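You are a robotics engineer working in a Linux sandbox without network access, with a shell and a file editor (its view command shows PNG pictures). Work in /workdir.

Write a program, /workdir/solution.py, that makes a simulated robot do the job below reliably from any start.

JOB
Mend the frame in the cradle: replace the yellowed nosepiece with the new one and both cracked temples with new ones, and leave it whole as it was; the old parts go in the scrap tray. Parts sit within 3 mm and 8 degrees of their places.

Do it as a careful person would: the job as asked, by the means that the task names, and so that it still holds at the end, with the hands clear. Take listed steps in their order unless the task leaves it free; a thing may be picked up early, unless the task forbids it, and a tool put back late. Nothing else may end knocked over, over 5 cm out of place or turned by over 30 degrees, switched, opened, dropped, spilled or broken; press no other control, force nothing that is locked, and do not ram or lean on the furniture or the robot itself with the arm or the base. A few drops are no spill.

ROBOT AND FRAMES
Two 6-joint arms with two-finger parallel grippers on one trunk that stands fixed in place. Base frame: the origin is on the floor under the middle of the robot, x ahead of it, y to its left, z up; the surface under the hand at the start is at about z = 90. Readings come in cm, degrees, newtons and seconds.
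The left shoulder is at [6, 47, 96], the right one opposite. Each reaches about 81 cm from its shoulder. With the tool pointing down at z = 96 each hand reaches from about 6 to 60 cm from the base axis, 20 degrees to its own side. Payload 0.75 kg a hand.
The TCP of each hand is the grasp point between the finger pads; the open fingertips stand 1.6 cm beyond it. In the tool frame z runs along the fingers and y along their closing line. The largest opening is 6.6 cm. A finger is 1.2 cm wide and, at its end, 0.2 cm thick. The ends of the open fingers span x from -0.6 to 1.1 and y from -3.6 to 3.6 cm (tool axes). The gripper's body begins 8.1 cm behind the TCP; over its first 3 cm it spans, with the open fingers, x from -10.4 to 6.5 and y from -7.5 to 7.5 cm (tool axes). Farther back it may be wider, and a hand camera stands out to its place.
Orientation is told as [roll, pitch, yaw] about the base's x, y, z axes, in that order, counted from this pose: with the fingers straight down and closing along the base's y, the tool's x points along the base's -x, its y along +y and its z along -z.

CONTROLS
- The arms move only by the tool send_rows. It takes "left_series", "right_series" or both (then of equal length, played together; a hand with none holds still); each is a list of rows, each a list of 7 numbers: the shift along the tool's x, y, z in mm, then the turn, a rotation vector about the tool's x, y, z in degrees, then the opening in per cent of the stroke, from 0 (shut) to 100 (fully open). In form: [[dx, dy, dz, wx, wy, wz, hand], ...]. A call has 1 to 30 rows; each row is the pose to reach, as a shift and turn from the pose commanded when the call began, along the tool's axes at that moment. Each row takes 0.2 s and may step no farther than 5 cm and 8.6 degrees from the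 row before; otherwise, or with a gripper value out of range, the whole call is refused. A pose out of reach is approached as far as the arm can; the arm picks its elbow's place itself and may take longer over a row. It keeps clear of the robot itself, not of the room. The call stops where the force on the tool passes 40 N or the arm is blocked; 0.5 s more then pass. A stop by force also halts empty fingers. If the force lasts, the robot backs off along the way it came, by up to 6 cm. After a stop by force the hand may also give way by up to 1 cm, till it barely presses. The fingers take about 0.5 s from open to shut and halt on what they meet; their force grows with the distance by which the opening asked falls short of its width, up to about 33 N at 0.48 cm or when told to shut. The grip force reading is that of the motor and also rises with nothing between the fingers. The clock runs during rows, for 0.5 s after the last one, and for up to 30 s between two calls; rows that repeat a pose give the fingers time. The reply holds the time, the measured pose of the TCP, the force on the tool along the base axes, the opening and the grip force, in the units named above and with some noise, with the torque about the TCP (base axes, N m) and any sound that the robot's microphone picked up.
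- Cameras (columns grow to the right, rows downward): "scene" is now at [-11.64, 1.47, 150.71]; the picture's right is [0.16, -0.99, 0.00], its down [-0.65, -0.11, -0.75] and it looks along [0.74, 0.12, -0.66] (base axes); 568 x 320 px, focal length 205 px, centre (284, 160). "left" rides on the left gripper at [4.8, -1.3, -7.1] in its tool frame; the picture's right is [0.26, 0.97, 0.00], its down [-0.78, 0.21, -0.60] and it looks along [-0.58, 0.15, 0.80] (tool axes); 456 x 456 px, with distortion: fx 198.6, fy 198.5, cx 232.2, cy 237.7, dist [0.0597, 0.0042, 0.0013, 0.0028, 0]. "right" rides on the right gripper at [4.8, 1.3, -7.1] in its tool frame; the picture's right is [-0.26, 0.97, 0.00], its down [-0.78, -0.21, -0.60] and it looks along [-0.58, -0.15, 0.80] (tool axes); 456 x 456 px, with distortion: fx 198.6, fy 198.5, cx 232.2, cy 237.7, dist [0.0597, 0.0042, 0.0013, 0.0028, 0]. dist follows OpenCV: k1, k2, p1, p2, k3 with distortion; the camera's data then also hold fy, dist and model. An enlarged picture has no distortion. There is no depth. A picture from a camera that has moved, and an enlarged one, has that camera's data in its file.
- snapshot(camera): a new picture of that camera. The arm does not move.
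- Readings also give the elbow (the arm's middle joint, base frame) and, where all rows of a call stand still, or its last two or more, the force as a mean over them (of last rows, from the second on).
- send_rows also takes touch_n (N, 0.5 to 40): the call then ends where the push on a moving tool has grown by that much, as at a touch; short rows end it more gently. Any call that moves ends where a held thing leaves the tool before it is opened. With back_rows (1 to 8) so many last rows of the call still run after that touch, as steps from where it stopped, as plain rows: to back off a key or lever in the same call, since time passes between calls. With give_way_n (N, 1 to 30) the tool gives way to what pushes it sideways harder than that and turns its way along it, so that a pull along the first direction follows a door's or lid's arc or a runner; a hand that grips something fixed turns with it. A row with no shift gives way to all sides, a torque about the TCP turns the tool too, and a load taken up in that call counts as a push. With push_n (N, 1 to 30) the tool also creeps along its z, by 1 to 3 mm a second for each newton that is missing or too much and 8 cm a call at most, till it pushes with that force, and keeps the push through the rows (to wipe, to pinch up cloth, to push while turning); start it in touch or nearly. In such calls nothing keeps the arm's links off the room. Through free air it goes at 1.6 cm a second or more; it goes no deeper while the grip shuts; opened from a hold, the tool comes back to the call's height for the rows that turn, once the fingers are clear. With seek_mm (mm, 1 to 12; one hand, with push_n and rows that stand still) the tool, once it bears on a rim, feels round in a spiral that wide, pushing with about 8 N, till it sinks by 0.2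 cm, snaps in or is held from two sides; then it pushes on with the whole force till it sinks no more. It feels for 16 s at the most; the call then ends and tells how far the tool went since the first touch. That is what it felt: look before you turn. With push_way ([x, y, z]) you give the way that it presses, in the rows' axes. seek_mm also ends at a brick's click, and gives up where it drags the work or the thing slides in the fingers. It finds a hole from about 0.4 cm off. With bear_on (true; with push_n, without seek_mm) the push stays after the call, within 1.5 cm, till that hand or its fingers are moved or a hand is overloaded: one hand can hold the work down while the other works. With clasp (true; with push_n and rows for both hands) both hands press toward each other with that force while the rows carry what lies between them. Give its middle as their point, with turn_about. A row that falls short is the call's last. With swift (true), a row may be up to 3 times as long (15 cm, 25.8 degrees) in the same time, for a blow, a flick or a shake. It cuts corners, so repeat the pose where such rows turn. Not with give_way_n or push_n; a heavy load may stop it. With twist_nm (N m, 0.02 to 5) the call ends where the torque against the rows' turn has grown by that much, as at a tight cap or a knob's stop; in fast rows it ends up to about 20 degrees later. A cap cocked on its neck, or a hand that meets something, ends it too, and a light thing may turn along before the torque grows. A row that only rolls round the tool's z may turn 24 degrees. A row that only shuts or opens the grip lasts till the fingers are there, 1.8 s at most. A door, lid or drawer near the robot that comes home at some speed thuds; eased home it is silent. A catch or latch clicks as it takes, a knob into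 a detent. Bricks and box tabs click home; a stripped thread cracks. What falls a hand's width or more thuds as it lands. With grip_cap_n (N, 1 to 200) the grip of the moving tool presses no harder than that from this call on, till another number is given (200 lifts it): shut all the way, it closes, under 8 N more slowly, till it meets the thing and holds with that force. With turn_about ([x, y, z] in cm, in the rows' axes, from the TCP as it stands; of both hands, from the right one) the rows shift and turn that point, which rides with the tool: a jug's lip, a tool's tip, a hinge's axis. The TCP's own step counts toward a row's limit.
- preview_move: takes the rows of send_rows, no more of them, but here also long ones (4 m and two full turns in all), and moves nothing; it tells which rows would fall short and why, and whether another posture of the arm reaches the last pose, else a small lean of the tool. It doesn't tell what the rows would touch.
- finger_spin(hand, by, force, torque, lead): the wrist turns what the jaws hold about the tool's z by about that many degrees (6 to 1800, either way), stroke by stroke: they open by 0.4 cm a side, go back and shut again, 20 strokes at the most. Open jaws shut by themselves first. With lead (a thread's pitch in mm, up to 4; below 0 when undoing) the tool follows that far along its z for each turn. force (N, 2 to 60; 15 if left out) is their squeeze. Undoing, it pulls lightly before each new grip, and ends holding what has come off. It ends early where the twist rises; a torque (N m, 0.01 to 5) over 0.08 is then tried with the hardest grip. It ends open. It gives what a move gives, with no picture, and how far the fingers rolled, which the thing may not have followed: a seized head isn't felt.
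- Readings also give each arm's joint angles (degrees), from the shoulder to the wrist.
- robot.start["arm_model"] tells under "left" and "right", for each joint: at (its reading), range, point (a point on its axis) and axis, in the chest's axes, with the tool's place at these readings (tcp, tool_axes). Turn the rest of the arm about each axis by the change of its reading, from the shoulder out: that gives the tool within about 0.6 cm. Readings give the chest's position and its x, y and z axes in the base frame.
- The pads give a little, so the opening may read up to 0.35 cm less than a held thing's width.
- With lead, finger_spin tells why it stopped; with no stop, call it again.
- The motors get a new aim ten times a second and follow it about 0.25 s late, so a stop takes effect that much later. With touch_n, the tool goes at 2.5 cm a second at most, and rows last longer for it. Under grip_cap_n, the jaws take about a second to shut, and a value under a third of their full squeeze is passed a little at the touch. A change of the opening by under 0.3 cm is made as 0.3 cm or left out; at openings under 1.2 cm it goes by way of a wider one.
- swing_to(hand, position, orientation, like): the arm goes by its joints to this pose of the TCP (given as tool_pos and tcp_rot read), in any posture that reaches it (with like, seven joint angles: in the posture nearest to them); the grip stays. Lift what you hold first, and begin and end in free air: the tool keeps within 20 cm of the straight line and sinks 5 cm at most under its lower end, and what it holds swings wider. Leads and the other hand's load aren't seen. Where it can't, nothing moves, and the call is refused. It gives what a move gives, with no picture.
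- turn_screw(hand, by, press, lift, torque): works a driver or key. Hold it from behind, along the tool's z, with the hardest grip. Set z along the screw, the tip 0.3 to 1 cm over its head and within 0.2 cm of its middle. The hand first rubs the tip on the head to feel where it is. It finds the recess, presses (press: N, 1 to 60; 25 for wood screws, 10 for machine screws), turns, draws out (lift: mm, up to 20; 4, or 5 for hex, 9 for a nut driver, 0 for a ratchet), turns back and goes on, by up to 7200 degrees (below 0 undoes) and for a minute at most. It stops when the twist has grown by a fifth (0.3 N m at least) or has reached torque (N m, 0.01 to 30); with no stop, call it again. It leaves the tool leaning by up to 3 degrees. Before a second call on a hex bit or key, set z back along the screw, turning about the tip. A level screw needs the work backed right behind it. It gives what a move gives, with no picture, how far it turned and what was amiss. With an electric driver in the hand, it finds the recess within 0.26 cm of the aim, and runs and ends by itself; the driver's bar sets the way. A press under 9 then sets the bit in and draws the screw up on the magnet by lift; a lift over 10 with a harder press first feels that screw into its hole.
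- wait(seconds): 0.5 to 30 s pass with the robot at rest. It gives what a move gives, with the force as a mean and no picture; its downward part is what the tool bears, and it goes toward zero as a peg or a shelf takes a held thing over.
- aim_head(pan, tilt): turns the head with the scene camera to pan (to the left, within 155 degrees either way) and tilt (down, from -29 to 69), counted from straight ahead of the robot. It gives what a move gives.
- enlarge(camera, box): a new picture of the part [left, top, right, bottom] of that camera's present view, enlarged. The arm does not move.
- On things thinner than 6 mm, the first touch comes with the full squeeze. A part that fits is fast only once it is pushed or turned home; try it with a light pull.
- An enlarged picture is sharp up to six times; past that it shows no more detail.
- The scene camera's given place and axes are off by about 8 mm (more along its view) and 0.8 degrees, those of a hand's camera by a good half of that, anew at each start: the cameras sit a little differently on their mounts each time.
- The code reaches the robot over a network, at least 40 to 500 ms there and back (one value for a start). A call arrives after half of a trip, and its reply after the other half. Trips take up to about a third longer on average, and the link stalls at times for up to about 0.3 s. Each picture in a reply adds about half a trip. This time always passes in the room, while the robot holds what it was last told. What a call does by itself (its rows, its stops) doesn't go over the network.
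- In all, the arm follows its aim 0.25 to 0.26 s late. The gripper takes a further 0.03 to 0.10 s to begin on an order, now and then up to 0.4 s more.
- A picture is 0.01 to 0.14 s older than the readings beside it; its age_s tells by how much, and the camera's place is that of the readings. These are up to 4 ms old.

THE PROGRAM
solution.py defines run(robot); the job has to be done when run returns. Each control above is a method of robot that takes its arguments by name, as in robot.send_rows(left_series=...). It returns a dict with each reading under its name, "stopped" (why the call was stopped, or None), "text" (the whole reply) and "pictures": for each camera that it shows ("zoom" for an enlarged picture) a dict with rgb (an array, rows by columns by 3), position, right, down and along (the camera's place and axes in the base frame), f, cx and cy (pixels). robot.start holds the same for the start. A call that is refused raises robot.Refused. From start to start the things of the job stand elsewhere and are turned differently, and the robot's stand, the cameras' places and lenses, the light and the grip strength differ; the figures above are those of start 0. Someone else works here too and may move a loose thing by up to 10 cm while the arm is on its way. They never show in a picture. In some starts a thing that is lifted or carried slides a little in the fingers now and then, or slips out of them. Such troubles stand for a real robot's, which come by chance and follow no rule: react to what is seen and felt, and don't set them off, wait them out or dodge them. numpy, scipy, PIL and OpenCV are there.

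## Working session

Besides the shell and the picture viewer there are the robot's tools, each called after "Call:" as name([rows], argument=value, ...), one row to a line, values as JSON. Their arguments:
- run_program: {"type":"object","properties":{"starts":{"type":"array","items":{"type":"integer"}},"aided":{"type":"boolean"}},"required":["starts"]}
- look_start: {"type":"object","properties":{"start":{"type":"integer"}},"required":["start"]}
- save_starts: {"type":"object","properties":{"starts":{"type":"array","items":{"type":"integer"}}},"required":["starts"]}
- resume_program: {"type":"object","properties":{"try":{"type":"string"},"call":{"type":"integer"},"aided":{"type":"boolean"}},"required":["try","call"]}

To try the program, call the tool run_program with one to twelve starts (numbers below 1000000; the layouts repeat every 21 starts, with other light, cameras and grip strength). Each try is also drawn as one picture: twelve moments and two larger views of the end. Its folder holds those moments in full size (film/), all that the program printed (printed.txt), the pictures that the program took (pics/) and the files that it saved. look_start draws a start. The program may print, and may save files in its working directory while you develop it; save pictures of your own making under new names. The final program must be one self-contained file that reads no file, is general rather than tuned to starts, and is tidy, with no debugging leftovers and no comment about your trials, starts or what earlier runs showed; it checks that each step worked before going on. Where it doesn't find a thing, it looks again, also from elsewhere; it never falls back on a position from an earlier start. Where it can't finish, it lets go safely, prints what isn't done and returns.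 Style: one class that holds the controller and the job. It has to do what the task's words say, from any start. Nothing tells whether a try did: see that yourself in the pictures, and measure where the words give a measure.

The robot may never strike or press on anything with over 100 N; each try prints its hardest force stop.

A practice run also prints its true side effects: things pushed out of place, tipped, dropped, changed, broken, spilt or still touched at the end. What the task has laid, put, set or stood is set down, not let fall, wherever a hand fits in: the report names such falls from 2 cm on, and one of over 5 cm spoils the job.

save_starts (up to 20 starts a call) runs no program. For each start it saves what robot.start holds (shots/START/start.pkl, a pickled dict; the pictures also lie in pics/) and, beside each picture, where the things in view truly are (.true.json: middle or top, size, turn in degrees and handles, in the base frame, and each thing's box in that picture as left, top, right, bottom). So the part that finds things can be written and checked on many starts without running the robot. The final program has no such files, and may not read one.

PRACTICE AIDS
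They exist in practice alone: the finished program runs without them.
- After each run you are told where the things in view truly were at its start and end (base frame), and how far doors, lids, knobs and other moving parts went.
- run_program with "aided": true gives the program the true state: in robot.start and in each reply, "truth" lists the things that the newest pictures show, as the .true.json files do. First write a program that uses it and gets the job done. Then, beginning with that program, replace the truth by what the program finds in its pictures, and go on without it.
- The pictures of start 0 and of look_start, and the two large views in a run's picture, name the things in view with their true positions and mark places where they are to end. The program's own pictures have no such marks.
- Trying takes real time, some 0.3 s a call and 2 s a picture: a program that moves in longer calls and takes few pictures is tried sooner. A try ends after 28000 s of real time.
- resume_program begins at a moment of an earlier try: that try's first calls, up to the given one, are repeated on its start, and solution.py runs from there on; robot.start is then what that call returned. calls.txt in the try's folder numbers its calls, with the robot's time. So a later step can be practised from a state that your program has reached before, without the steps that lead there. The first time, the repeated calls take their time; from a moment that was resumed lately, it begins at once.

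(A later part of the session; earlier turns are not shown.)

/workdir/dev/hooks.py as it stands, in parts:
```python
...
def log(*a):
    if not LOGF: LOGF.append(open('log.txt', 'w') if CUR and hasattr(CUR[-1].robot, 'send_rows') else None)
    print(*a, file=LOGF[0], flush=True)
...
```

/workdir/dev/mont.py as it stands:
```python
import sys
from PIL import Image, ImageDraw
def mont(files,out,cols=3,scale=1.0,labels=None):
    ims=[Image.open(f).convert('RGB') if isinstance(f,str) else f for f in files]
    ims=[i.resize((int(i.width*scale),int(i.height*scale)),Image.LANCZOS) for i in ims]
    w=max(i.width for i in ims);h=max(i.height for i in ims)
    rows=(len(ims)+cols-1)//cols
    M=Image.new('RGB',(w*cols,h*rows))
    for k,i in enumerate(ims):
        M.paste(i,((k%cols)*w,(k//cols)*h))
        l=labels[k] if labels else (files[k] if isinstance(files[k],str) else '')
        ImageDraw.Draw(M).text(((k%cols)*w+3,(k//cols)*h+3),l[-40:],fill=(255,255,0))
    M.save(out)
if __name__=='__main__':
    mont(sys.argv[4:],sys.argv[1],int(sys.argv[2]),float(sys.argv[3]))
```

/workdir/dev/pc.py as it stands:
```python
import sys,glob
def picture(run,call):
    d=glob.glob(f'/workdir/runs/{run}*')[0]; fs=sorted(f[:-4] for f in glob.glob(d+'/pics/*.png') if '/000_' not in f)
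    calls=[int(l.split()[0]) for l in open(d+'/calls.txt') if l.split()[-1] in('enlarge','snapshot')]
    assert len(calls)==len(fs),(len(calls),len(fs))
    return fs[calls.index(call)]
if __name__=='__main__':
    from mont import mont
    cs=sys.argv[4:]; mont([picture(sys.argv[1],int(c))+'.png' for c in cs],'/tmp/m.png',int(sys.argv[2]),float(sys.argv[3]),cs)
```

```bash
cd /workdir; sed -n '/PULL yellowed/,/MARK discard/p' runs/052_start169/log.txt | cut -c1-170 | head -40; echo; sed -n '/MARK pull5/,/PULL/p' runs/052_start176/log.txt | cut -c1-170 | head -40; echo; grep -B14 -A12 "missed" runs/052_start175/log.txt | cut -c1-170
```

```text
PULL yellowed nosepiece left (41.3 -0.5 92.6 | -104 32 180) hold (41.6 -4.6 91.8 | 29 48 17) lever 2.1 gap 1.9 score 0.9
  travel 121 left (41.7 1.0 97.6 | -104 32 180)
  locate 122 left True (0.8, 305) [-0.   -0.08  0.14]
  travel 123 left (26.0 38.0 116.4 | -45 10 0)
  travel 124 right (38.5 -1.9 97.2 | 29 48 17)
  locate 125 right True (0.9, 345) [ 0.04 -0.07  0.01]
  travel 126 right (41.6 -4.6 94.1 | 29 48 17)
   >> 129 stopped in row 4 (right hand): the force on the tool changed by as much as was asked; the commanded pose now lies on the row's line, as far along as the tool go
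   >> 130 stopped in row 3 (right hand): the force on the tool changed by as much as was asked; the commanded pose now lies on the row's line, as far along as the tool go
  touch 130 [0.21 0.2  0.43]
    bear 131 right -10 [-0.06  0.02 -0.09] [-2.0, -3.0, 10.1]
  travel 132 left (41.7 1.3 95.6 | -104 32 180)
  locate 133 left True (0.81, 291) [ 0.02 -0.01 -0.01]
  trim 136 [0.11] -> [-0.1   0.01  0.1 ]
  gripped 137 2.11 [0.05 0.07 0.11]
    bear 138 right -13 [-0.02  0.1  -0.1 ] [1.0, 3.1, 15.1]
    bear 139 left 4 [-0.    0.01  0.01] [-7.5, 5.3, -7.4]
    bear 140 right -18 [-0.03 -0.01 -0.06] [-2.2, -2.1, 18.2]
    bear 141 left 6 [-0.    0.02  0.02] [-8.1, 5.8, -9.9]
    bear 142 right -22 [ 0.02  0.01 -0.06] [-1.1, -2.3, 23.0]
    bear 143 left 8 [0.01 0.03 0.02] [-4.5, 3.8, -10.0]
    bear 144 right -26 [-0.02  0.02 -0.07] [-1.9, -0.1, 28.3]
    bear 145 left 10 [0.01 0.03 0.02] [-7.8, 6.6, -14.2]
    bear 146 right -30 [ 0.08  0.02 -0.09] [-0.3, -0.3, 32.8]
    bear 147 left 12 [0.01 0.03 0.02] [-1.3, 0.8, -12.4]
    bear 148 right -30 [ 0.1   0.   -0.09] [-0.2, -0.9, 33.4]
   >> 149 heard: pop
   >> 149 stopped in row 2 (left hand): the held thing left the tool; the commanded pose is now the measured one
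    bear 149 left 14 [ 0.34 -0.74  2.49] [2.9, -2.4, 0.9]
!! the yellowed nosepiece slipped out of the left hand
    bear 151 left 0 [ 0.    0.02 -0.01] [-8.2, 9.2, -1.8]
    bear 154 right 0 [0.51 1.22 5.62] [0.9, 1.2, -3.7]
  travel 157 left (26.0 38.0 116.4 | -45 10 0)
  travel 158 right (26.0 -38.0 116.4 | 45 10 -0)
  note 159 yellowed nosepiece False 0.00 0 None
  note 161 yellowed nosepiece True 0.87 52 (41.75 -3.23 92.01 | yaw -67 lean 20)
FETCH yellowed nosepiece left 6 (41.5 -2.7 92.1 | -67 28 -0) spot None score 4.0
  travel 163 left (39.1 -1.2 97.3 | -30 10 180)
  note 165 yellowed nosepiece True 0.85 144 (41.64 -3.10 92.41 | yaw -71 lean 25)
FETCH yellowed nosepiece left 14 (41.3 -2.7 92.6 | -43 28 29) spot None score 3.5

MARK pull59 call 59 t 101.5 cpu 8
  travel 60 right (26.0 -38.0 116.4 | 45 10 -0)
  travel 62 left (42.0 26.5 97.0 | -15 28 -180)
  note 63 scrap tray True 0.73 174 (40.23 28.16 89.87 | yaw -1 lean 0)
  let go 66 cracked left temple tray (46.38 25.69 91.46 | yaw -106 lean 90) low 91.21
MARK discard69 call 69 t 125.6 cpu 8
  travel 70 left (26.0 38.0 116.4 | -45 10 0)
  note 73 cracked left temple True 0.51 42 (50.14 25.14 90.21 | yaw 77 lean 90)
!! the cracked left temple isn't seen in the scrap tray
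    bear 74 left 0 [0.19 0.01 0.06] [-1.1, -1.2, 1.4]
    bear 76 right 0 [ 0.17  0.02 -0.1 ] [-1.6, -1.5, -4.0]
FETCH cracked left temple left 1007 (42.4 27.0 90.1 | 77 0 90) spot None score 0.8
  travel 79 left (44.3 23.8 101.7 | 90 10 180)
  note 80 cracked left temple True 0.64 138 (46.68 25.71 90.29 | yaw -104 lean 90)
FETCH cracked left temple left 1029 (38.9 27.6 90.2 | 151 0 165) spot None score 1.4
  travel 81 left (38.9 27.6 93.7 | 151 0 165)
  note 82 cracked left temple True 0.52 129 (46.84 25.69 90.36 | yaw -105 lean 90)
  trim 86 [0.13 0.07] -> [-0.03  0.06  0.14]
  gripped 87 0.65 [-0.07  0.12  0.16]
MARK pick88 call 88 t 158.5 cpu 9
  travel 89 left (41.9 28.3 97.0 | 46 0 -119)
  note 91 scrap tray True 0.96 163 (40.23 28.04 89.82 | yaw -0 lean 1)
  let go 94 cracked left temple tray (34.28 30.48 90.61 | yaw 75 lean 90) low 90.39
MARK discard97 call 97 t 176.7 cpu 10
  travel 98 left (26.0 38.0 116.4 | -45 10 0)
  note 101 cracked left temple False 0.24 25 (49.62 23.40 90.21 | yaw 54 lean 90)
  shows 102 cracked left temple True area 6.52
PULL cracked right temple left (41.2 2.6 100.2 | -91 62 0) hold (40.8 6.4 91.9 | 18 61 24) lever 1.4 gap 1.3 score 1.1

  note 157 scrap tray True 0.99 137 (39.35 38.07 89.92 | yaw -0 lean 1)
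   >> 160 stopped in row 2 (left hand): the force on the tool changed by as much as was asked; the commanded pose now lies on the row's line, as far along as the tool got
  let go 162 yellowed nosepiece tray (44.13 38.46 91.69 | yaw 30 lean 30) low 91.01
MARK discard165 call 165 t 295.6 cpu 18
  travel 166 left (26.0 38.0 116.4 | -45 10 0)
  note 176 yellowed nosepiece False 0.02 1 (20.64 10.93 90.57 | yaw -74 lean 41)
  shows 177 yellowed nosepiece True area 3.25
FETCH new nosepiece right 407 (41.2 -6.5 90.6 | 74 40 -180) spot (30.78 15.79 90.51 | yaw 150 lean 20) score 1.2
  travel 179 right (43.1 -9.0 95.3 | 120 20 180)
  note 180 new nosepiece True 0.85 146 (40.45 -5.68 90.71 | yaw 170 lean 20)
FETCH new nosepiece right 406 (41.1 -6.3 90.8 | 80 40 0) spot (30.78 15.79 90.51 | yaw 150 lean 20) score 1.1
  travel 181 right (40.8 -8.5 93.5 | 80 40 0)
  note 183 new nosepiece True 0.82 193 (40.59 -5.28 90.90 | yaw 170 lean 20)
  trim 187 [0.1] -> [-0.06  0.06  0.08]
!! the right hand missed the new nosepiece
    bear 189 left 0 [ 0.15 -0.05 -0.14] [0.6, 0.8, 3.5]
    bear 191 right 0 [ 0.04 -0.04 -0.04] [0.6, -1.0, -0.4]
  travel 196 right (26.0 -38.0 116.4 | 45 10 -0)
FETCH new nosepiece right 399 (41.3 -5.9 90.9 | 80 33 -180) spot (30.78 15.79 90.51 | yaw 150 lean 20) score 0.7
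  travel 198 right (43.1 -8.4 95.7 | 120 20 180)
  note 199 new nosepiece True 0.87 152 (41.95 -4.38 90.73 | yaw 96 lean 20)
FETCH new nosepiece right 6 (42.0 -4.9 90.8 | 96 28 0) spot (32.49 11.79 90.51 | yaw 30 lean 20) score 1.2
  travel 200 right (42.2 -6.6 93.9 | 96 28 0)
  note 202 new nosepiece True 0.73 209 (42.05 -4.14 90.78 | yaw 97 lean 21)
  trim 209 [0.17 0.23 0.09] -> [ 0.07  0.12 -0.1 ]
  gripped 210 1.71 [ 0.09  0.03 -0.1 ]
MARK pick211 call 211 t 380.6 cpu 36
```

```bash
cd /workdir; grep -A9 "MARK pull10" runs/052_start168/log.txt | cut -c1-170;  grep "shows.*cracked\|shows.*yellowed" runs/052_start168/log.txt runs/052_start176/log.txt; cd dev; python3 - <<'E'
from pc import picture
from mont import mont
import re
def shows(run): return [int(l.split()[1]) for l in open(f'../runs/{run}/log.txt') if l.startswith('  shows') and ('cracked' in l or 'yellowed' in l)]
L=[('052_start168',c) for c in shows('052_start168')]+[('052_start176',c) for c in shows('052_start176')[:3]]
mont([picture(*a)+'.png' for a in L],'/tmp/m.png',3,0.8,['%s %d'%(a[0][9:],a[1]) for a in L])
E
```

```text
MARK pull102 call 102 t 227.6 cpu 16
  travel 103 right (26.0 -38.0 116.4 | 45 10 -0)
  travel 104 left (40.6 15.8 96.8 | -165 28 0)
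  note 106 scrap tray True 0.86 121 (39.40 16.64 89.89 | yaw 0 lean 1)
   >> 108 stopped in row 2 (left hand): the force on the tool changed by as much as was asked; the commanded pose now lies on the row's line, as far along as the tool got
   >> 109 stopped in row 1 (left hand): the force on the tool changed by as much as was asked; the commanded pose now lies on the row's line, as far along as the tool got
  let go 110 cracked right temple tray (32.86 13.69 94.80 | yaw 105 lean 89) low 94.58
MARK discard113 call 113 t 257.5 cpu 16
  travel 114 left (26.0 38.0 116.4 | -45 10 0)
  note 115 cracked right temple False 0.00 0 None
runs/052_start168/log.txt:  shows 70 cracked left temple True area 7.92
runs/052_start168/log.txt:  shows 116 cracked right temple True area 11.48
runs/052_start168/log.txt:  shows 158 yellowed nosepiece True area 3.06
runs/052_start176/log.txt:  shows 102 cracked left temple True area 6.52
runs/052_start176/log.txt:  shows 148 cracked right temple True area 12.13
runs/052_start176/log.txt:  shows 195 yellowed nosepiece True area 3.45
```

View /tmp/m.png

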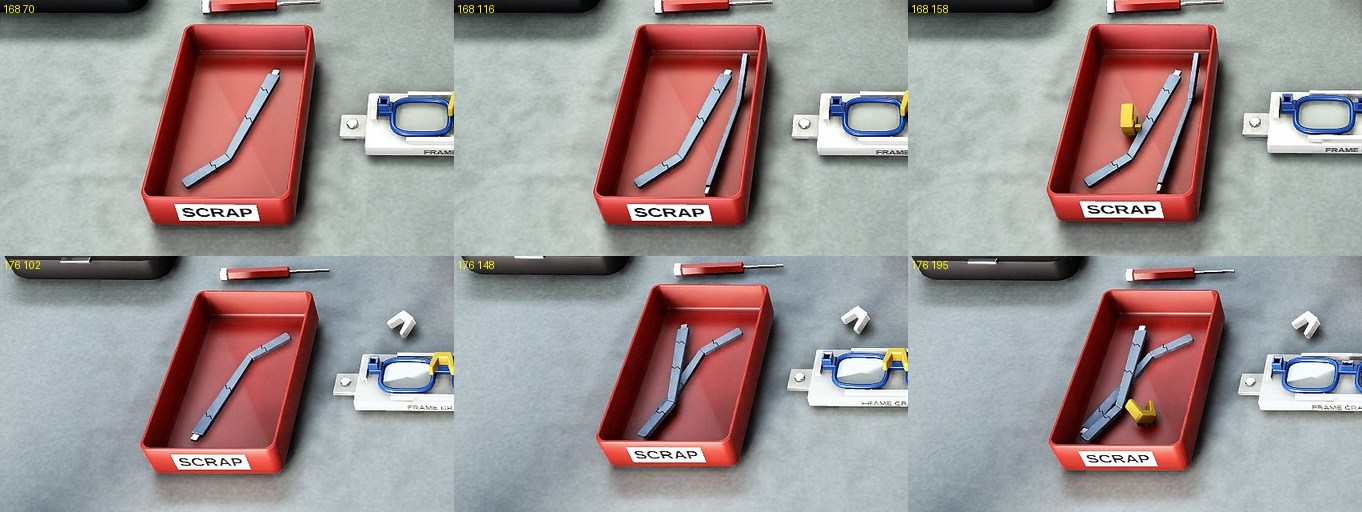

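```bash
cd /workdir; cp -r src dev/src_052; wc -l src/*; cat dev/mk.sh; cat src/d_core.py
```

```text
  265 src/a_geo.py
  134 src/b_shapes.py
  295 src/c_vision.py
  266 src/d_core.py
  301 src/e_see.py
  183 src/f_plan.py
  327 src/g_job.py
 1771 total
cd /workdir
cat src/a_geo.py src/b_shapes.py src/c_vision.py src/d_core.py $(ls src/[e-y]_*.py 2>/dev/null) dev/hooks.py > solution.py; cp solution.py dev/S.py
if [ -n "$1" ]; then python3 -c "
import json,glob
print('STATE = %r' % json.load(open(glob.glob('/workdir/runs/$1*/states.json')[0]))['$2'])" >> solution.py; fi
cat >> solution.py

# ------------------------------------------------------------------------------- the job


class Mender:
    """The controller and the job.  A step that goes wrong raises RuntimeError and is tried again."""

    def __init__(self, robot):
        self.robot = robot
        self.now = dict(robot.start)
        self.lenses = dict(robot.start["pictures"])
        self.sounds = ""
        self.left, self.right = self.arms = [arm_model(name) for name in ("left", "right")]
        for arm, other in zip(self.arms, self.arms[::-1]):
            arm.other, arm.believed = other, arm_model(arm.name)
            arm.doubt = np.diag(np.square([1.5, 1, 1.2, 3, 2, 2, 1, 1, 0.3]))   # of errors and shoulder
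            arm.checked_at = self.joints(arm)       # joint angles at the last measurement
            arm.mount = np.eye(4)                   # error of the camera's place in the hand
            arm.calibrated = False
            arm.slack = SLACK.copy()
            arm.lead = np.zeros(6)                  # how far each joint's command is ahead
            arm.opening = STROKE
            arm.load = None                         # the part in the hand
        self.frame, self.tray, self.board = spectacle_frame(), scrap_tray(), spares_board()
        self.old = [temple("cracked left temple", "pale blue", "left"),
                    temple("cracked right temple", "pale blue", "right"), nosepiece("yellowed nosepiece", "yellow")]
        self.new = [nosepiece("new nosepiece", "white"),
                    temple("new right temple", "blue", "right"), temple("new left temple", "blue", "left")]
        self.parts = self.old + self.new
        for part, place in zip(self.parts, ("seat", "seat", "seat", "bench", "board", "board")):
            part.place, part.scrap = place, place == "seat"
        self.bench = Bag(name="bench", at=shift(BENCH * Z), bulk=[span(15, 100, -90, 90, -10, 0)])
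        self.clutter = Bag(name="clutter", at=shift(BENCH * Z), bulk=[span(24, 100, -90, 90, 0, 16)])

    # ---- readings

    def call(self, control, **arguments):
        reply = getattr(self.robot, control)(**arguments)
        self.now.update(reply)
        self.sounds += "".join(line for line in reply["text"].splitlines() if line.startswith("heard"))
        for arm in self.arms:
            if arm.load and self.gap(arm) < EMPTY:
                part = self.unload(arm, "bench")
                over_tray = (np.abs(put(inv(self.tray.at) @ part.at, part.middle)) < TRAY_INSIDE.max(0))[:2].all()
                if over_tray and part.scrap:
                    part.place = "tray"
                part.at, arm.lead = None, np.zeros(6) if reply.get("stopped") else arm.lead
                raise RuntimeError(f"the {part.name} slipped out of the {arm.name} hand")
        return reply

    def reading(self, arm):
        R = Rotation.from_euler("xyz", self.now[arm.name + "_tcp_rot"], degrees=True).as_matrix()
        return pose(R @ FINGERS_DOWN, self.now[arm.name + "_tool_pos"])

    def joints(self, arm):
        return joints_for(arm.believed, self.reading(arm))

    def hand(self, arm):
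        return hand_at(arm, self.joints(arm))

    def gap(self, arm):
        return self.now[arm.name + "_finger_gap"]

    def held(self, arm):
        """The pose of the part in a hand."""
        return self.hand(arm) @ arm.load.in_hand

    def load(self, arm, part):
        """Count a part as held; a temple squares up between the pads."""
        part.in_hand = inv(self.hand(arm)) @ part.at
        if not part.top:
            part.in_hand = part.in_hand @ pose(about(Z, (heading(part.in_hand[1]) + 45) % 90 - 45))
        arm.load, part.at, part.level, part.place, part.handled, part.not_at = part, None, 0, "hand", True, []

    def unload(self, arm, place):
        part = arm.load
        part.at, part.place, arm.load = self.held(arm), place, None
        return part

    def seat(self, part):
        return self.frame.at @ SEATS[part.seat]

    # ---- motion

    def send(self, arm, steps, **options):
        """Rows to poses that are given in the axes of the hand's last command."""
        share = float(100 * arm.opening / STROKE)
        rows = [[*map(float, T[:3, 3] * 10), *map(float, angle(T)), share] for T in steps]
        return self.call("send_rows", **{arm.name + "_series": rows}, **options)

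    def command(self, arm, aims, **options):
        """Command these joint angles in turn; tells whether nothing stopped them."""
        last = self.joints(arm) + arm.lead
        aims = np.concatenate([self.between(arm, a, b, 1.3) for a, b in zip([last, *aims], aims)])
        for rows in np.array_split(aims, (len(aims) + 29) // 30):
            steps, last = inv(hand_at(arm.believed, last)) @ hand_at(arm.believed, rows), rows[-1]
            if self.send(arm, steps, **options)["stopped"]:
                arm.lead = np.zeros(6)
                return False
            arm.lead = last - self.joints(arm)
        return True

    def play(self, arm, path, free=True, **options):
        """Follow joint angles, commanding each joint ahead by its dead band, which free moves learn."""
        for part in np.array_split(path, (len(path) + 26) // 27):
            begin, before = self.joints(arm), arm.lead
            lead, anchor, aims = before, begin, []
            for q in part:
                moves = np.abs(q - anchor) > (0.04, 0.04, 0.05, 0.1, 0.1, 0.1)
                lead = np.where(moves, np.sign(q - anchor) * arm.slack, lead)
                anchor = np.where(moves, q, anchor)
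                aims.append(anchor + lead)
            if not self.command(arm, aims, **options):
                return False
            end = self.joints(arm)
            went = (end - begin) * np.sign(lead) > 0.15
            if free and np.abs(end - begin).max() < 12:
                short = np.clip((anchor - end) * np.sign(lead), -0.5, 0.5)
                turned = went & (lead * before < -0.8 * arm.slack ** 2)
                arm.slack = np.clip(arm.slack + 0.15 * turned * short, 0.4 * SLACK, 2 * SLACK)
            arm.lead = np.clip(np.where(went, lead * 2, arm.lead), -arm.slack, arm.slack)
        return True

    def line(self, arm, goal, step=1.5, **options):
        """Move straight to a pose."""
        T = self.hand(arm)
        way, swing = goal[:3, 3] - T[:3, 3], angle(goal @ inv(T))
        t = np.linspace(0, 1, int(max(length(way) / step, length(swing) / 4)) + 2)[1:, None]
        poses = pose(turn(t * swing) @ T[:3, :3], T[:3, 3] + t * way)
        return self.play(arm, joints_for(arm, np.array([within_reach(arm, T) for T in poses])), **options)

    def settle(self, arm, goal, within, tries=2):
        """Move straight to a pose and correct until the fingertips are there."""
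        for _ in range(tries):
            if not self.line(arm, goal):
                raise RuntimeError(f"the {arm.name} hand was stopped on its way")
            miss = length(put(self.hand(arm), FINGERTIP) - put(goal, FINGERTIP))
            if miss < within:
                return
        if miss > within + 0.5:
            raise RuntimeError(f"the {arm.name} hand doesn't get to its place")

    def reach_with(self, arm, joints, point, goal):
        """The change of some joints that takes a point of the hand nearest to the goal, and their levers."""
        here = put(self.hand(arm), point)
        lever = levers(arm, self.joints(arm), here)[:3] * joints
        return np.linalg.solve(lever.T @ lever + 0.001 * np.eye(6), lever.T @ (goal - here)), lever

    def trim(self, arm, point, goal, within, later=0):
        """Correct sideways with the wrist while the big joints rest, since their jerks are the larger.

        What the joints in later can do is left for them.
        """
        self.command(arm, [self.joints(arm) + arm.lead * WRIST_JOINTS])
        self.misses = []  #DEV
        for _ in range(8):
            arm.lead *= WRIST_JOINTS
            change, lever = self.reach_with(arm, WRIST_JOINTS + later, point, goal)
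            self.misses.append(length(lever[:2] @ (change * WRIST_JOINTS)))  #DEV
            if length(lever[:2] @ (change * WRIST_JOINTS)) < within:
                return
            self.play(arm, [self.joints(arm) + change * WRIST_JOINTS])

    def descend(self, arm, T, beyond):
        """Go down to a pose or a touch; the joints' friction alone can pass for a light one."""
        for touch in 4, 8:
            if put(self.hand(arm), FINGERTIP)[2] > put(T, FINGERTIP)[2] + 0.25:
                self.line(arm, shift(-beyond * Z) @ T, 0.4, free=False, touch_n=touch)

    def bear(self, arm, goal, point, force, rows=2):
        """Hold a pose and wind the joints up so that a point exerts the force."""
        q, begin = joints_for(arm, within_reach(arm, goal)), self.joints(arm) + arm.lead
        wind = np.degrees(force @ levers(arm, q, put(goal, point))[:3]) / STIFFNESS
        return self.command(arm, np.linspace(begin, q + wind, rows + 1)[1:])

    def fingers(self, arm, opening):
        """Open or shut the fingers.  A grip is eased first, or what it holds would spring out."""
        if opening != arm.opening:
            holding = arm.opening == 0 and self.gap(arm) > EMPTY
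            for cap in (8, 1) if holding else ():
                self.send(arm, [np.eye(4)] * 2, grip_cap_n=cap)
            arm.opening = opening
            self.send(arm, [np.eye(4)] * 2, grip_cap_n=1 if holding else 200)

    # ---- keeping clear

    def body(self, arm, opening=None):
        """The boxes of a hand, of its fingertips and of its load, in the hand's axes."""
        opening = self.gap(arm) if opening is None else opening
        load = placed(arm.load.in_hand, arm.load.bulk) if arm.load else []
        return hand_shape(arm, opening) + fingertip_shape(opening) + load

    def bulk(self, arm, T=None, opening=None):
        """The boxes of a hand and its forearm in the room."""
        forearm, T = links_at(arm, self.joints(arm) if T is None else joints_for(arm, T))
        return placed(T, self.body(arm, opening)) + [put(forearm, FOREARM_SHAPE)]

    def room(self, *without):
        return boxes_of(others([self.bench, self.clutter, self.frame, self.tray, self.board, *self.parts], without))

    def gaps(self, arm, q, body, room):
        """The clearance of the hand and its forearm at each row of joint angles."""
        forearm, T = links_at(arm, q)
        axis = put(forearm, np.outer(np.arange(0, FOREARM + 1, 3), Z))
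        return np.minimum(clearance(body, T, room), distance(axis, room) - 3.5)

    def free_space(self, arm, poses, body, room, moves=()):
        """The clearance at each pose; -inf where it, or a move from it, is out of reach."""
        gaps = np.full(len(poses), -np.inf)
        if len(poses):
            good = np.min([reserve(arm, shift(move) @ poses) for move in (0 * Z, *moves)], 0) > 1
            if good.any():
                gaps[good] = self.gaps(arm, joints_for(arm, poses[good]), solid(body), solid(room))
        return gaps

    def between(self, arm, a, b, pace=1):
        """Joint angles from a to b in steps that make good rows."""
        T = hand_at(arm, np.linspace(a, b, 9))
        way = length(np.diff(T[:, :3, 3], axis=0)).max()
        swing = max(length(angle(U @ inv(V))) for U, V in zip(T[1:], T))
        return np.linspace(a, b, int(8 / pace * max(way / 2.8, swing / 6, np.abs(b - a).max() / 64)) + 2)[1:]

    def route(self, arm, goal, margin, sideways):
        """Joint angles of a way to the goal that keeps the margin, except near its ends."""
        body, room = solid(self.body(arm)), solid(self.room() + self.bulk(arm.other))
        ends = np.array([self.joints(arm), joints_for(arm, goal)])
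        poses, tight = hand_at(arm, ends), self.gaps(arm, ends, body, room)
        known = {}

        def free(a, b):
            if (*a, *b) not in known:
                q = np.linspace(a, b, 2 * len(self.between(arm, a, b)) + 1)
                away = length(hand_at(arm, q)[:, None, :3, 3] - poses[:, :3, 3])
                need = np.minimum((tight - 0.2 + 0.04 * margin * away).min(1), margin)
                known[(*a, *b)] = (self.gaps(arm, q, body, room) >= need).all()
            return known[(*a, *b)]

        stops = []
        for q, T in zip(ends, poses):
            inward = (arm.shoulder - T[:3, 3]) * (1, 1, 0) / length(arm.shoulder - T[:3, 3])
            aside = [0 * Z, 9 * inward] + [sideways * v for v in (X, -X, Y, -Y) if sideways]
            near = np.array([shift(up * Z - back * T[:3, 2] + way) @ T
                             for up, back, way in product((0, 5, 11, 19), (0, 5, 11), aside)])[1:]
            stops.append([q, *joints_for(arm, near[reserve(arm, near) > -3])])
        ways = [np.array([ends[0], a, b, ends[1]]) for a, b in product(*stops)]
        for way in sorted(ways, key=lambda w: length(np.diff(w, axis=0) * (3, 3, 2, 1, 1, 0.5)).sum()):
            if free(*way[:2]) and free(*way[2:]) and free(*way[1:3]):
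                return np.concatenate([self.between(arm, a, b) for a, b in zip(way, way[1:])])
        return None

    def travel(self, arm, goal):
        """Go to a pose in free air round everything that is known."""
        for margin, sideways in (3.5, 0), (2.2, 0), (2.2, 4), (1.2, 2):
            path = self.route(arm, goal, margin, sideways)
            if path is not None:
                if not self.play(arm, path):
                    raise RuntimeError(f"the {arm.name} arm was stopped on its way")
                return
        raise RuntimeError(f"the {arm.name} arm has no free way")

    def park(self, *arms):
        """Take the hands out of the way and out of the head's view."""
        for arm in arms:
            T = pose(pointing(-45 * arm.side, 10), (26, 38 * arm.side, BENCH + 28))
            if length(self.hand(arm)[:3, 3] - T[:3, 3]) > 6:
                self.travel(arm, T)
```

```bash
cd /workdir; cat src/g_job.py
```

```text
    # ---- taking parts

    def close_on(self, arm, part, grip):
        """Go in along the fingers from the stand-off and grip."""
        T = part.at @ part.grips[grip]
        part.grip_cost[grip] += 0.3         # another try shall prefer another grip
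        self.settle(arm, T @ shift(-2 * Z), 0.25)
        self.settle(arm, T, 0.2, 3)
        self.trim(arm, FINGERTIP, put(T, FINGERTIP), 0.13)
        self.fingers(arm, 0)
        if not 0.7 < self.gap(arm) / part.widths[grip] < 1.4:
            raise RuntimeError(f"the {arm.name} hand missed the {part.name}")

    def let_go(self, arm, place, away):
        part = self.unload(arm, place)
        self.fingers(arm, part.opening)
        self.line(arm, away)

    def touch_down(self, arm, T):
        """Set the shut fingers on something from above."""
        self.travel(arm, shift(2.3 * Z) @ T)
        self.settle(arm, shift(1.7 * Z) @ T, 0.3)
        self.settle(arm, shift(0.9 * Z) @ T, 0.2, 3)
        self.descend(arm, T, 0.6)
        return self.hand(arm)

    def lift_off(self, arm, T):
        """Wipe the fingertips off the frame.  If it clings and rises too, it doesn't move in their picture."""
        def blue():
            return mask(view_of(self.call("snapshot", camera=arm.name)["pictures"][arm.name]), "blue")

        before = blue()
        for back in 0.9, 1.5, 2:
            self.line(arm, T @ shift(-back * Z), 0.5, free=False)
            self.line(arm, shift(1.6 * Z) @ T @ shift(-back * Z), free=False)
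            after = blue()
            self.iou = np.minimum(before, after).sum() / (np.maximum(before, after).sum() + 1)  #DEV
            if np.minimum(before, after).sum() <= 0.48 * np.maximum(before, after).sum():
                return
            self.settle(arm, shift(0.9 * Z) @ T, 0.2, 3)
            self.descend(arm, T, 0.3)
        raise RuntimeError(f"the frame clings to the {arm.name} hand")

    def pull(self, part):
        """Pull an old part out of its socket while the other hand holds the frame down."""
        self.park(*self.arms)
        plan = self.plan_pull(part)
        arm, holder, grip = plan.arm, plan.arm.other, part.at @ part.grips[plan.grip]
        self.fingers(arm, part.opening)
        self.take_bearings(arm, grip)
        self.park(arm)
        self.fingers(holder, 0)
        self.take_bearings(holder, plan.hold)
        hold = self.touch_down(holder, plan.hold)
        self.bear(holder, hold, FINGERTIP, -10 * Z, 4)
        self.travel(arm, grip @ STAND_OFF)
        self.locate(arm, rough=False)
        self.close_on(arm, part, plan.grip)
        T, self.sounds = self.hand(arm), ""
        peg = put(inv(T), part.at[:3, 3])
        for force in range(4, 33, 2):
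            self.bear(holder, hold, FINGERTIP, -min(plan.lever * force + 5, 30) * Z)
            self.bear(arm, T, peg, force * Z)
            if "pop" in self.sounds or put(self.hand(arm), peg)[2] - part.at[2, 3] > 1:
                break
        if "pop" not in self.sounds:
            self.settle(arm, T, 0.2)
            raise RuntimeError(f"the {part.name} didn't come out")
        part.at = self.hand(arm) @ inv(T) @ part.at
        self.load(arm, part)
        self.line(arm, shift(3 * Z) @ T, free=False)
        self.bear(holder, hold, FINGERTIP, 0 * Z, 4)
        self.lift_off(holder, hold)

    def pick(self, part):
        """Pick a part off the bench or the board; returns the plan that it was taken by."""
        carrier = self.board if part.place == "board" else part
        self.park(*self.arms)
        if carrier.at is None or (carrier is self.board and not self.recognise(None, carrier, 1.5)):
            self.search(carrier)
        measured_by = None
        for _ in range(5):
            plan = self.plan_fetch(part)
            if plan.score == -np.inf:
                raise RuntimeError(f"there is no way to take the {part.name}")
            arm = plan.arm
            self.fingers(arm, part.opening)
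            if arm is not measured_by:
                measured_by = arm if self.inspect(arm, carrier) else None
                continue
            self.travel(arm, part.at @ part.grips[plan.grip] @ STAND_OFF)
            if self.recognise(arm, part):
                self.close_on(arm, part, plan.grip)
                self.load(arm, part)
                self.line(arm, shift(3 * Z) @ self.hand(arm), 0.6, free=False)
                return plan
            part.grip_cost[plan.grip] += 0.3
            measured_by = None
        raise RuntimeError(f"the {part.name} isn't where it was seen")

    def set_down(self, arm, T, place, height=3):
        """Lower the hand to a pose, or until it touches, and let go."""
        self.settle(arm, shift(0.6 * height * Z) @ T, 0.3)
        self.descend(arm, T, 0.2)
        self.let_go(arm, place, shift(height * Z) @ T)

    def lay_aside(self, arm, spot):
        T = spot @ inv(arm.load.in_hand)
        self.travel(arm, shift(3 * Z) @ T)
        self.set_down(arm, T, "bench")

    def fetch(self, part):
        """Get a part into a hand that can take it to where it belongs; returns that hand."""
        for _ in range(3):
            if part.place != "hand":
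                plan = self.pick(part)
                if plan.spot is not None:
                    self.lay_aside(plan.arm, plan.spot)
            if part.place == "hand":
                return next(arm for arm in self.arms if arm.load is part)
        raise RuntimeError(f"the {part.name} can't be gripped as it is needed")

    def discard(self, arm):
        """Lay the held part in the scrap tray, which is looked for again once the hand is over it."""
        part, just_found = arm.load, False
        self.park(arm.other)
        for _ in range(3):
            T, tray = self.drop_pose(arm, part, part.in_hand)[0], self.tray.at
            if T is None:
                break
            self.travel(arm, shift(6 * Z) @ T)
            if not (self.recognise(arm, self.tray) or self.recognise(None, self.tray) or just_found):
                self.search(self.tray)
                just_found = True
            elif length(put(self.tray.at, self.tray.marks) - put(tray, self.tray.marks)).max() < 1.5:
                self.set_down(arm, self.tray.at @ inv(tray) @ T, "tray", 6)
                part.at = None
                return
        raise RuntimeError(f"the {part.name} can't be laid in the scrap tray")

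    # ---- fitting parts

    def sight_load(self, arm):
        """Measure the held part, which may have slid in the fingers, against the frame with both cameras."""
        part, views = arm.load, []
        for eye in self.arms:
            whole = self.locate(eye, rough=False) or self.locate(eye)
            if whole is None:
                return False
            view, local = self.look(eye, put(self.held(arm), part.near_peg), 14), inv(self.hand(arm))
            in_front = [box for box in whole.hide if (put(local, box)[:, 1] * (local @ whole.T)[1, 3]).max() > 0]
            view.T, view.hide = whole.T, in_front + boxes_of(self.parts)
            views.append(view)
        seen = fit_held(part, self.hand(arm), views, self.seat(part))
        self.views, self.seen = views, seen  #DEV
        if seen.share - seen.wrong < 0.42:
            return False
        part.in_hand = inv(self.hand(arm)) @ seen.T
        return True

    def offset(self, arm):
        """Where the tip of the held part's peg is from the mouth of its socket."""
        return put(inv(self.seat(arm.load)) @ self.held(arm), -arm.load.peg * Z)

    def over_seat(self, arm, height):
        """The hand's pose that holds the peg's tip that high over the socket's mouth."""
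        part = arm.load
        return self.seat(part) @ shift((height + part.peg) * Z) @ inv(part.in_hand)

    def watch_load(self, arm):
        """Take the other hand to a place from which it can measure the held part."""
        for T in self.lookouts(arm, self.over_seat(arm, 0)):
            self.travel(arm.other, T)
            if self.sight_load(arm):
                return
        raise RuntimeError(f"the {arm.load.name} isn't seen well in the hand")

    def sight_peg(self, arm):
        """See where the held part's peg has got to; returns its tip in the hand's axes."""
        if not self.sight_load(arm):
            self.watch_load(arm)
        return put(arm.load.in_hand, -arm.load.peg * Z)

    def enter(self, arm, aside):
        """Line the peg up with the wrist and lower it with the shoulder alone; tells whether it went in."""
        goal = put(self.seat(arm.load), (*aside, -0.42))
        self.line(arm, self.over_seat(arm, 0.55))
        tip = self.sight_peg(arm)
        for _ in range(3):
            self.trim(arm, tip, goal, 0.06, SHOULDER_JOINT)
            q, dip = self.joints(arm), self.reach_with(arm, SHOULDER_JOINT, tip, goal)[0]
            self.command(arm, q + arm.lead + np.linspace(0, 1, 5)[1:, None] * (dip + np.sign(dip) * arm.slack))
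            tip = self.sight_peg(arm)
            if length(self.offset(arm)[:2]) > 0.35:
                break
            if self.offset(arm)[2] < -0.1:
                return True
        self.line(arm, shift(0.7 * Z) @ self.hand(arm), free=False)
        return False

    def insert(self, arm):
        """Guide the held part's peg into its socket and press it home."""
        part = arm.load
        self.park(arm.other)
        self.fingers(arm.other, STROKE)
        self.take_bearings(arm, self.over_seat(arm, 0))
        self.travel(arm, self.over_seat(arm, 2.5))
        self.watch_load(arm)
        self.line(arm, self.over_seat(arm, 1.6))
        self.sight_peg(arm)
        if not any(self.enter(arm, aside) for aside in ((0, 0), (0, 0.07), (0, -0.07), (0.07, 0), (-0.07, 0))):
            raise RuntimeError(f"the peg of the {part.name} doesn't find its socket")
        T = shift((self.seat(part) - self.held(arm))[:3, 3]) @ self.hand(arm) if part.top else self.over_seat(arm, -part.peg)
        home = self.push_home(arm, T, part.in_hand[:3, 3], 6 if part.top else 30)
        if not home and not part.top:
            raise RuntimeError(f"the {part.name} didn't snap home")
        self.let_go(arm, "seat" if home else "socket", self.hand(arm) @ STAND_OFF)
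        part.at = self.seat(part)

    def push_home(self, arm, T, point, most):
        """Press down ever harder until the peg snaps in; tells whether it did."""
        self.sounds = ""
        for force in range(3, most + 1, 3):
            stopped = not self.bear(arm, T, point, -force * Z)
            if stopped or "snap" in self.sounds or put(self.hand(arm), point)[2] < put(T, point)[2] - 0.8:
                break
        self.bear(arm, self.hand(arm), point, -3 * Z, 3)
        return "snap" in self.sounds

    def press(self, part):
        """Press a part that sits loose in its socket home with the shut fingertips."""
        arm, T = self.plan_press(part)
        self.park(arm.other)
        self.take_bearings(arm, T)
        self.fingers(arm, 0)
        T = self.touch_down(arm, T)
        home = self.push_home(arm, T, put(inv(T), put(part.at, part.top * Z)), 30)
        self.lift_off(arm, T)
        if not home:
            self.fingers(arm, STROKE)
            self.take_bearings(arm, T)
            part.place = "socket" if self.recognise(arm, part) else "bench"
            raise RuntimeError(f"the {part.name} didn't snap home")
        part.place = "seat"

    # ---- the job

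    def take_off(self, part):
        """Pull an old part, scrap it, and see that it lies in the tray and not beside it."""
        if part.place == "seat":
            self.pull(part)
        if part.place != "tray":
            self.discard(self.fetch(part))
        self.park(*self.arms)
        if self.glance(part) or not self.shows(part, placed(self.tray.at, [TRAY_INSIDE])):
            part.place = "bench"
            raise RuntimeError(f"the {part.name} isn't seen in the scrap tray")

    def put_on(self, part):
        """Fit a new part, and see that it stays on the frame."""
        if part.place not in ("socket", "seat"):
            self.insert(self.fetch(part))
        if part.place == "socket":
            self.press(part)
        if not self.shows(part, placed(part.at, part.bulk)):
            raise RuntimeError(f"the {part.name} isn't seen on the frame")

    def empty_hands(self):
        """Lay what is still held on a free patch of the bench."""
        for arm in self.arms:
            if arm.load:
                self.park(arm.other)
                floors = self.frame.at @ pose(about(Z, 90), np.c_[grid((-8, 8), (0, -6, 6), (0,)).T])
                T = min((self.drop_pose(arm, arm.load, arm.load.in_hand, floor) for floor in floors),
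                        key=lambda drop: drop[1])[0]
                if T is None:
                    raise RuntimeError(f"there is no place to lay the {arm.load.name}")
                self.travel(arm, shift(6 * Z) @ T)
                self.set_down(arm, T, "bench", 6)

    def recover(self):
        """Stop pressing, let go of what is still fast and back away."""
        for arm in self.arms:
            self.bear(arm, self.hand(arm), FINGERTIP, 0 * Z, 3)
            if not arm.load:
                self.fingers(arm, max(arm.opening, 2.2))
            self.line(arm, shift(2 * Z) @ self.hand(arm) @ (np.eye(4) if arm.load else STAND_OFF), free=False)

    def attempt(self, step, *arguments):
        """Try a step a few times; tells whether it worked.  Whatever goes wrong, the hands back away."""
        for _ in range(4):
            try:
                step(*arguments)
                return True
            except Exception as trouble:
                print(trouble)
                if not isinstance(trouble, RuntimeError): print(traceback.format_exc()[-900:])  #DEV
            with suppress(RuntimeError, self.robot.Refused):
                self.recover()
        return False

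    def steps(self):
        """The job's steps; a new part is put on only where the old one has come off."""
        def free(*parts):
            return [part for part in parts if all(old.seat != part.seat or old.place != "seat" for old in self.old)]

        nose, right, left = self.new
        yield from product([self.take_off], self.old)
        yield from product([self.put_on], free(nose))
        left_first = self.board.at is not None and self.ease(left, right) > self.ease(right, left) + 0.5
        yield from product([self.put_on], free(left, right) if left_first else free(right, left))

    def mend(self):
        done = []
        if self.attempt(self.survey):
            for step, part in self.steps():
                if self.attempt(step, part):
                    done.append(part)
                elif not self.attempt(self.empty_hands):
                    break
            self.attempt(self.check_frame)
        self.attempt(self.park, *self.arms)
        for part in others(self.old, done):
            print(f"Not done: the {part.name} isn't in the scrap tray.")
        for part in others(self.new, done):
            print(f"Not done: the {part.name} isn't fitted.")
```

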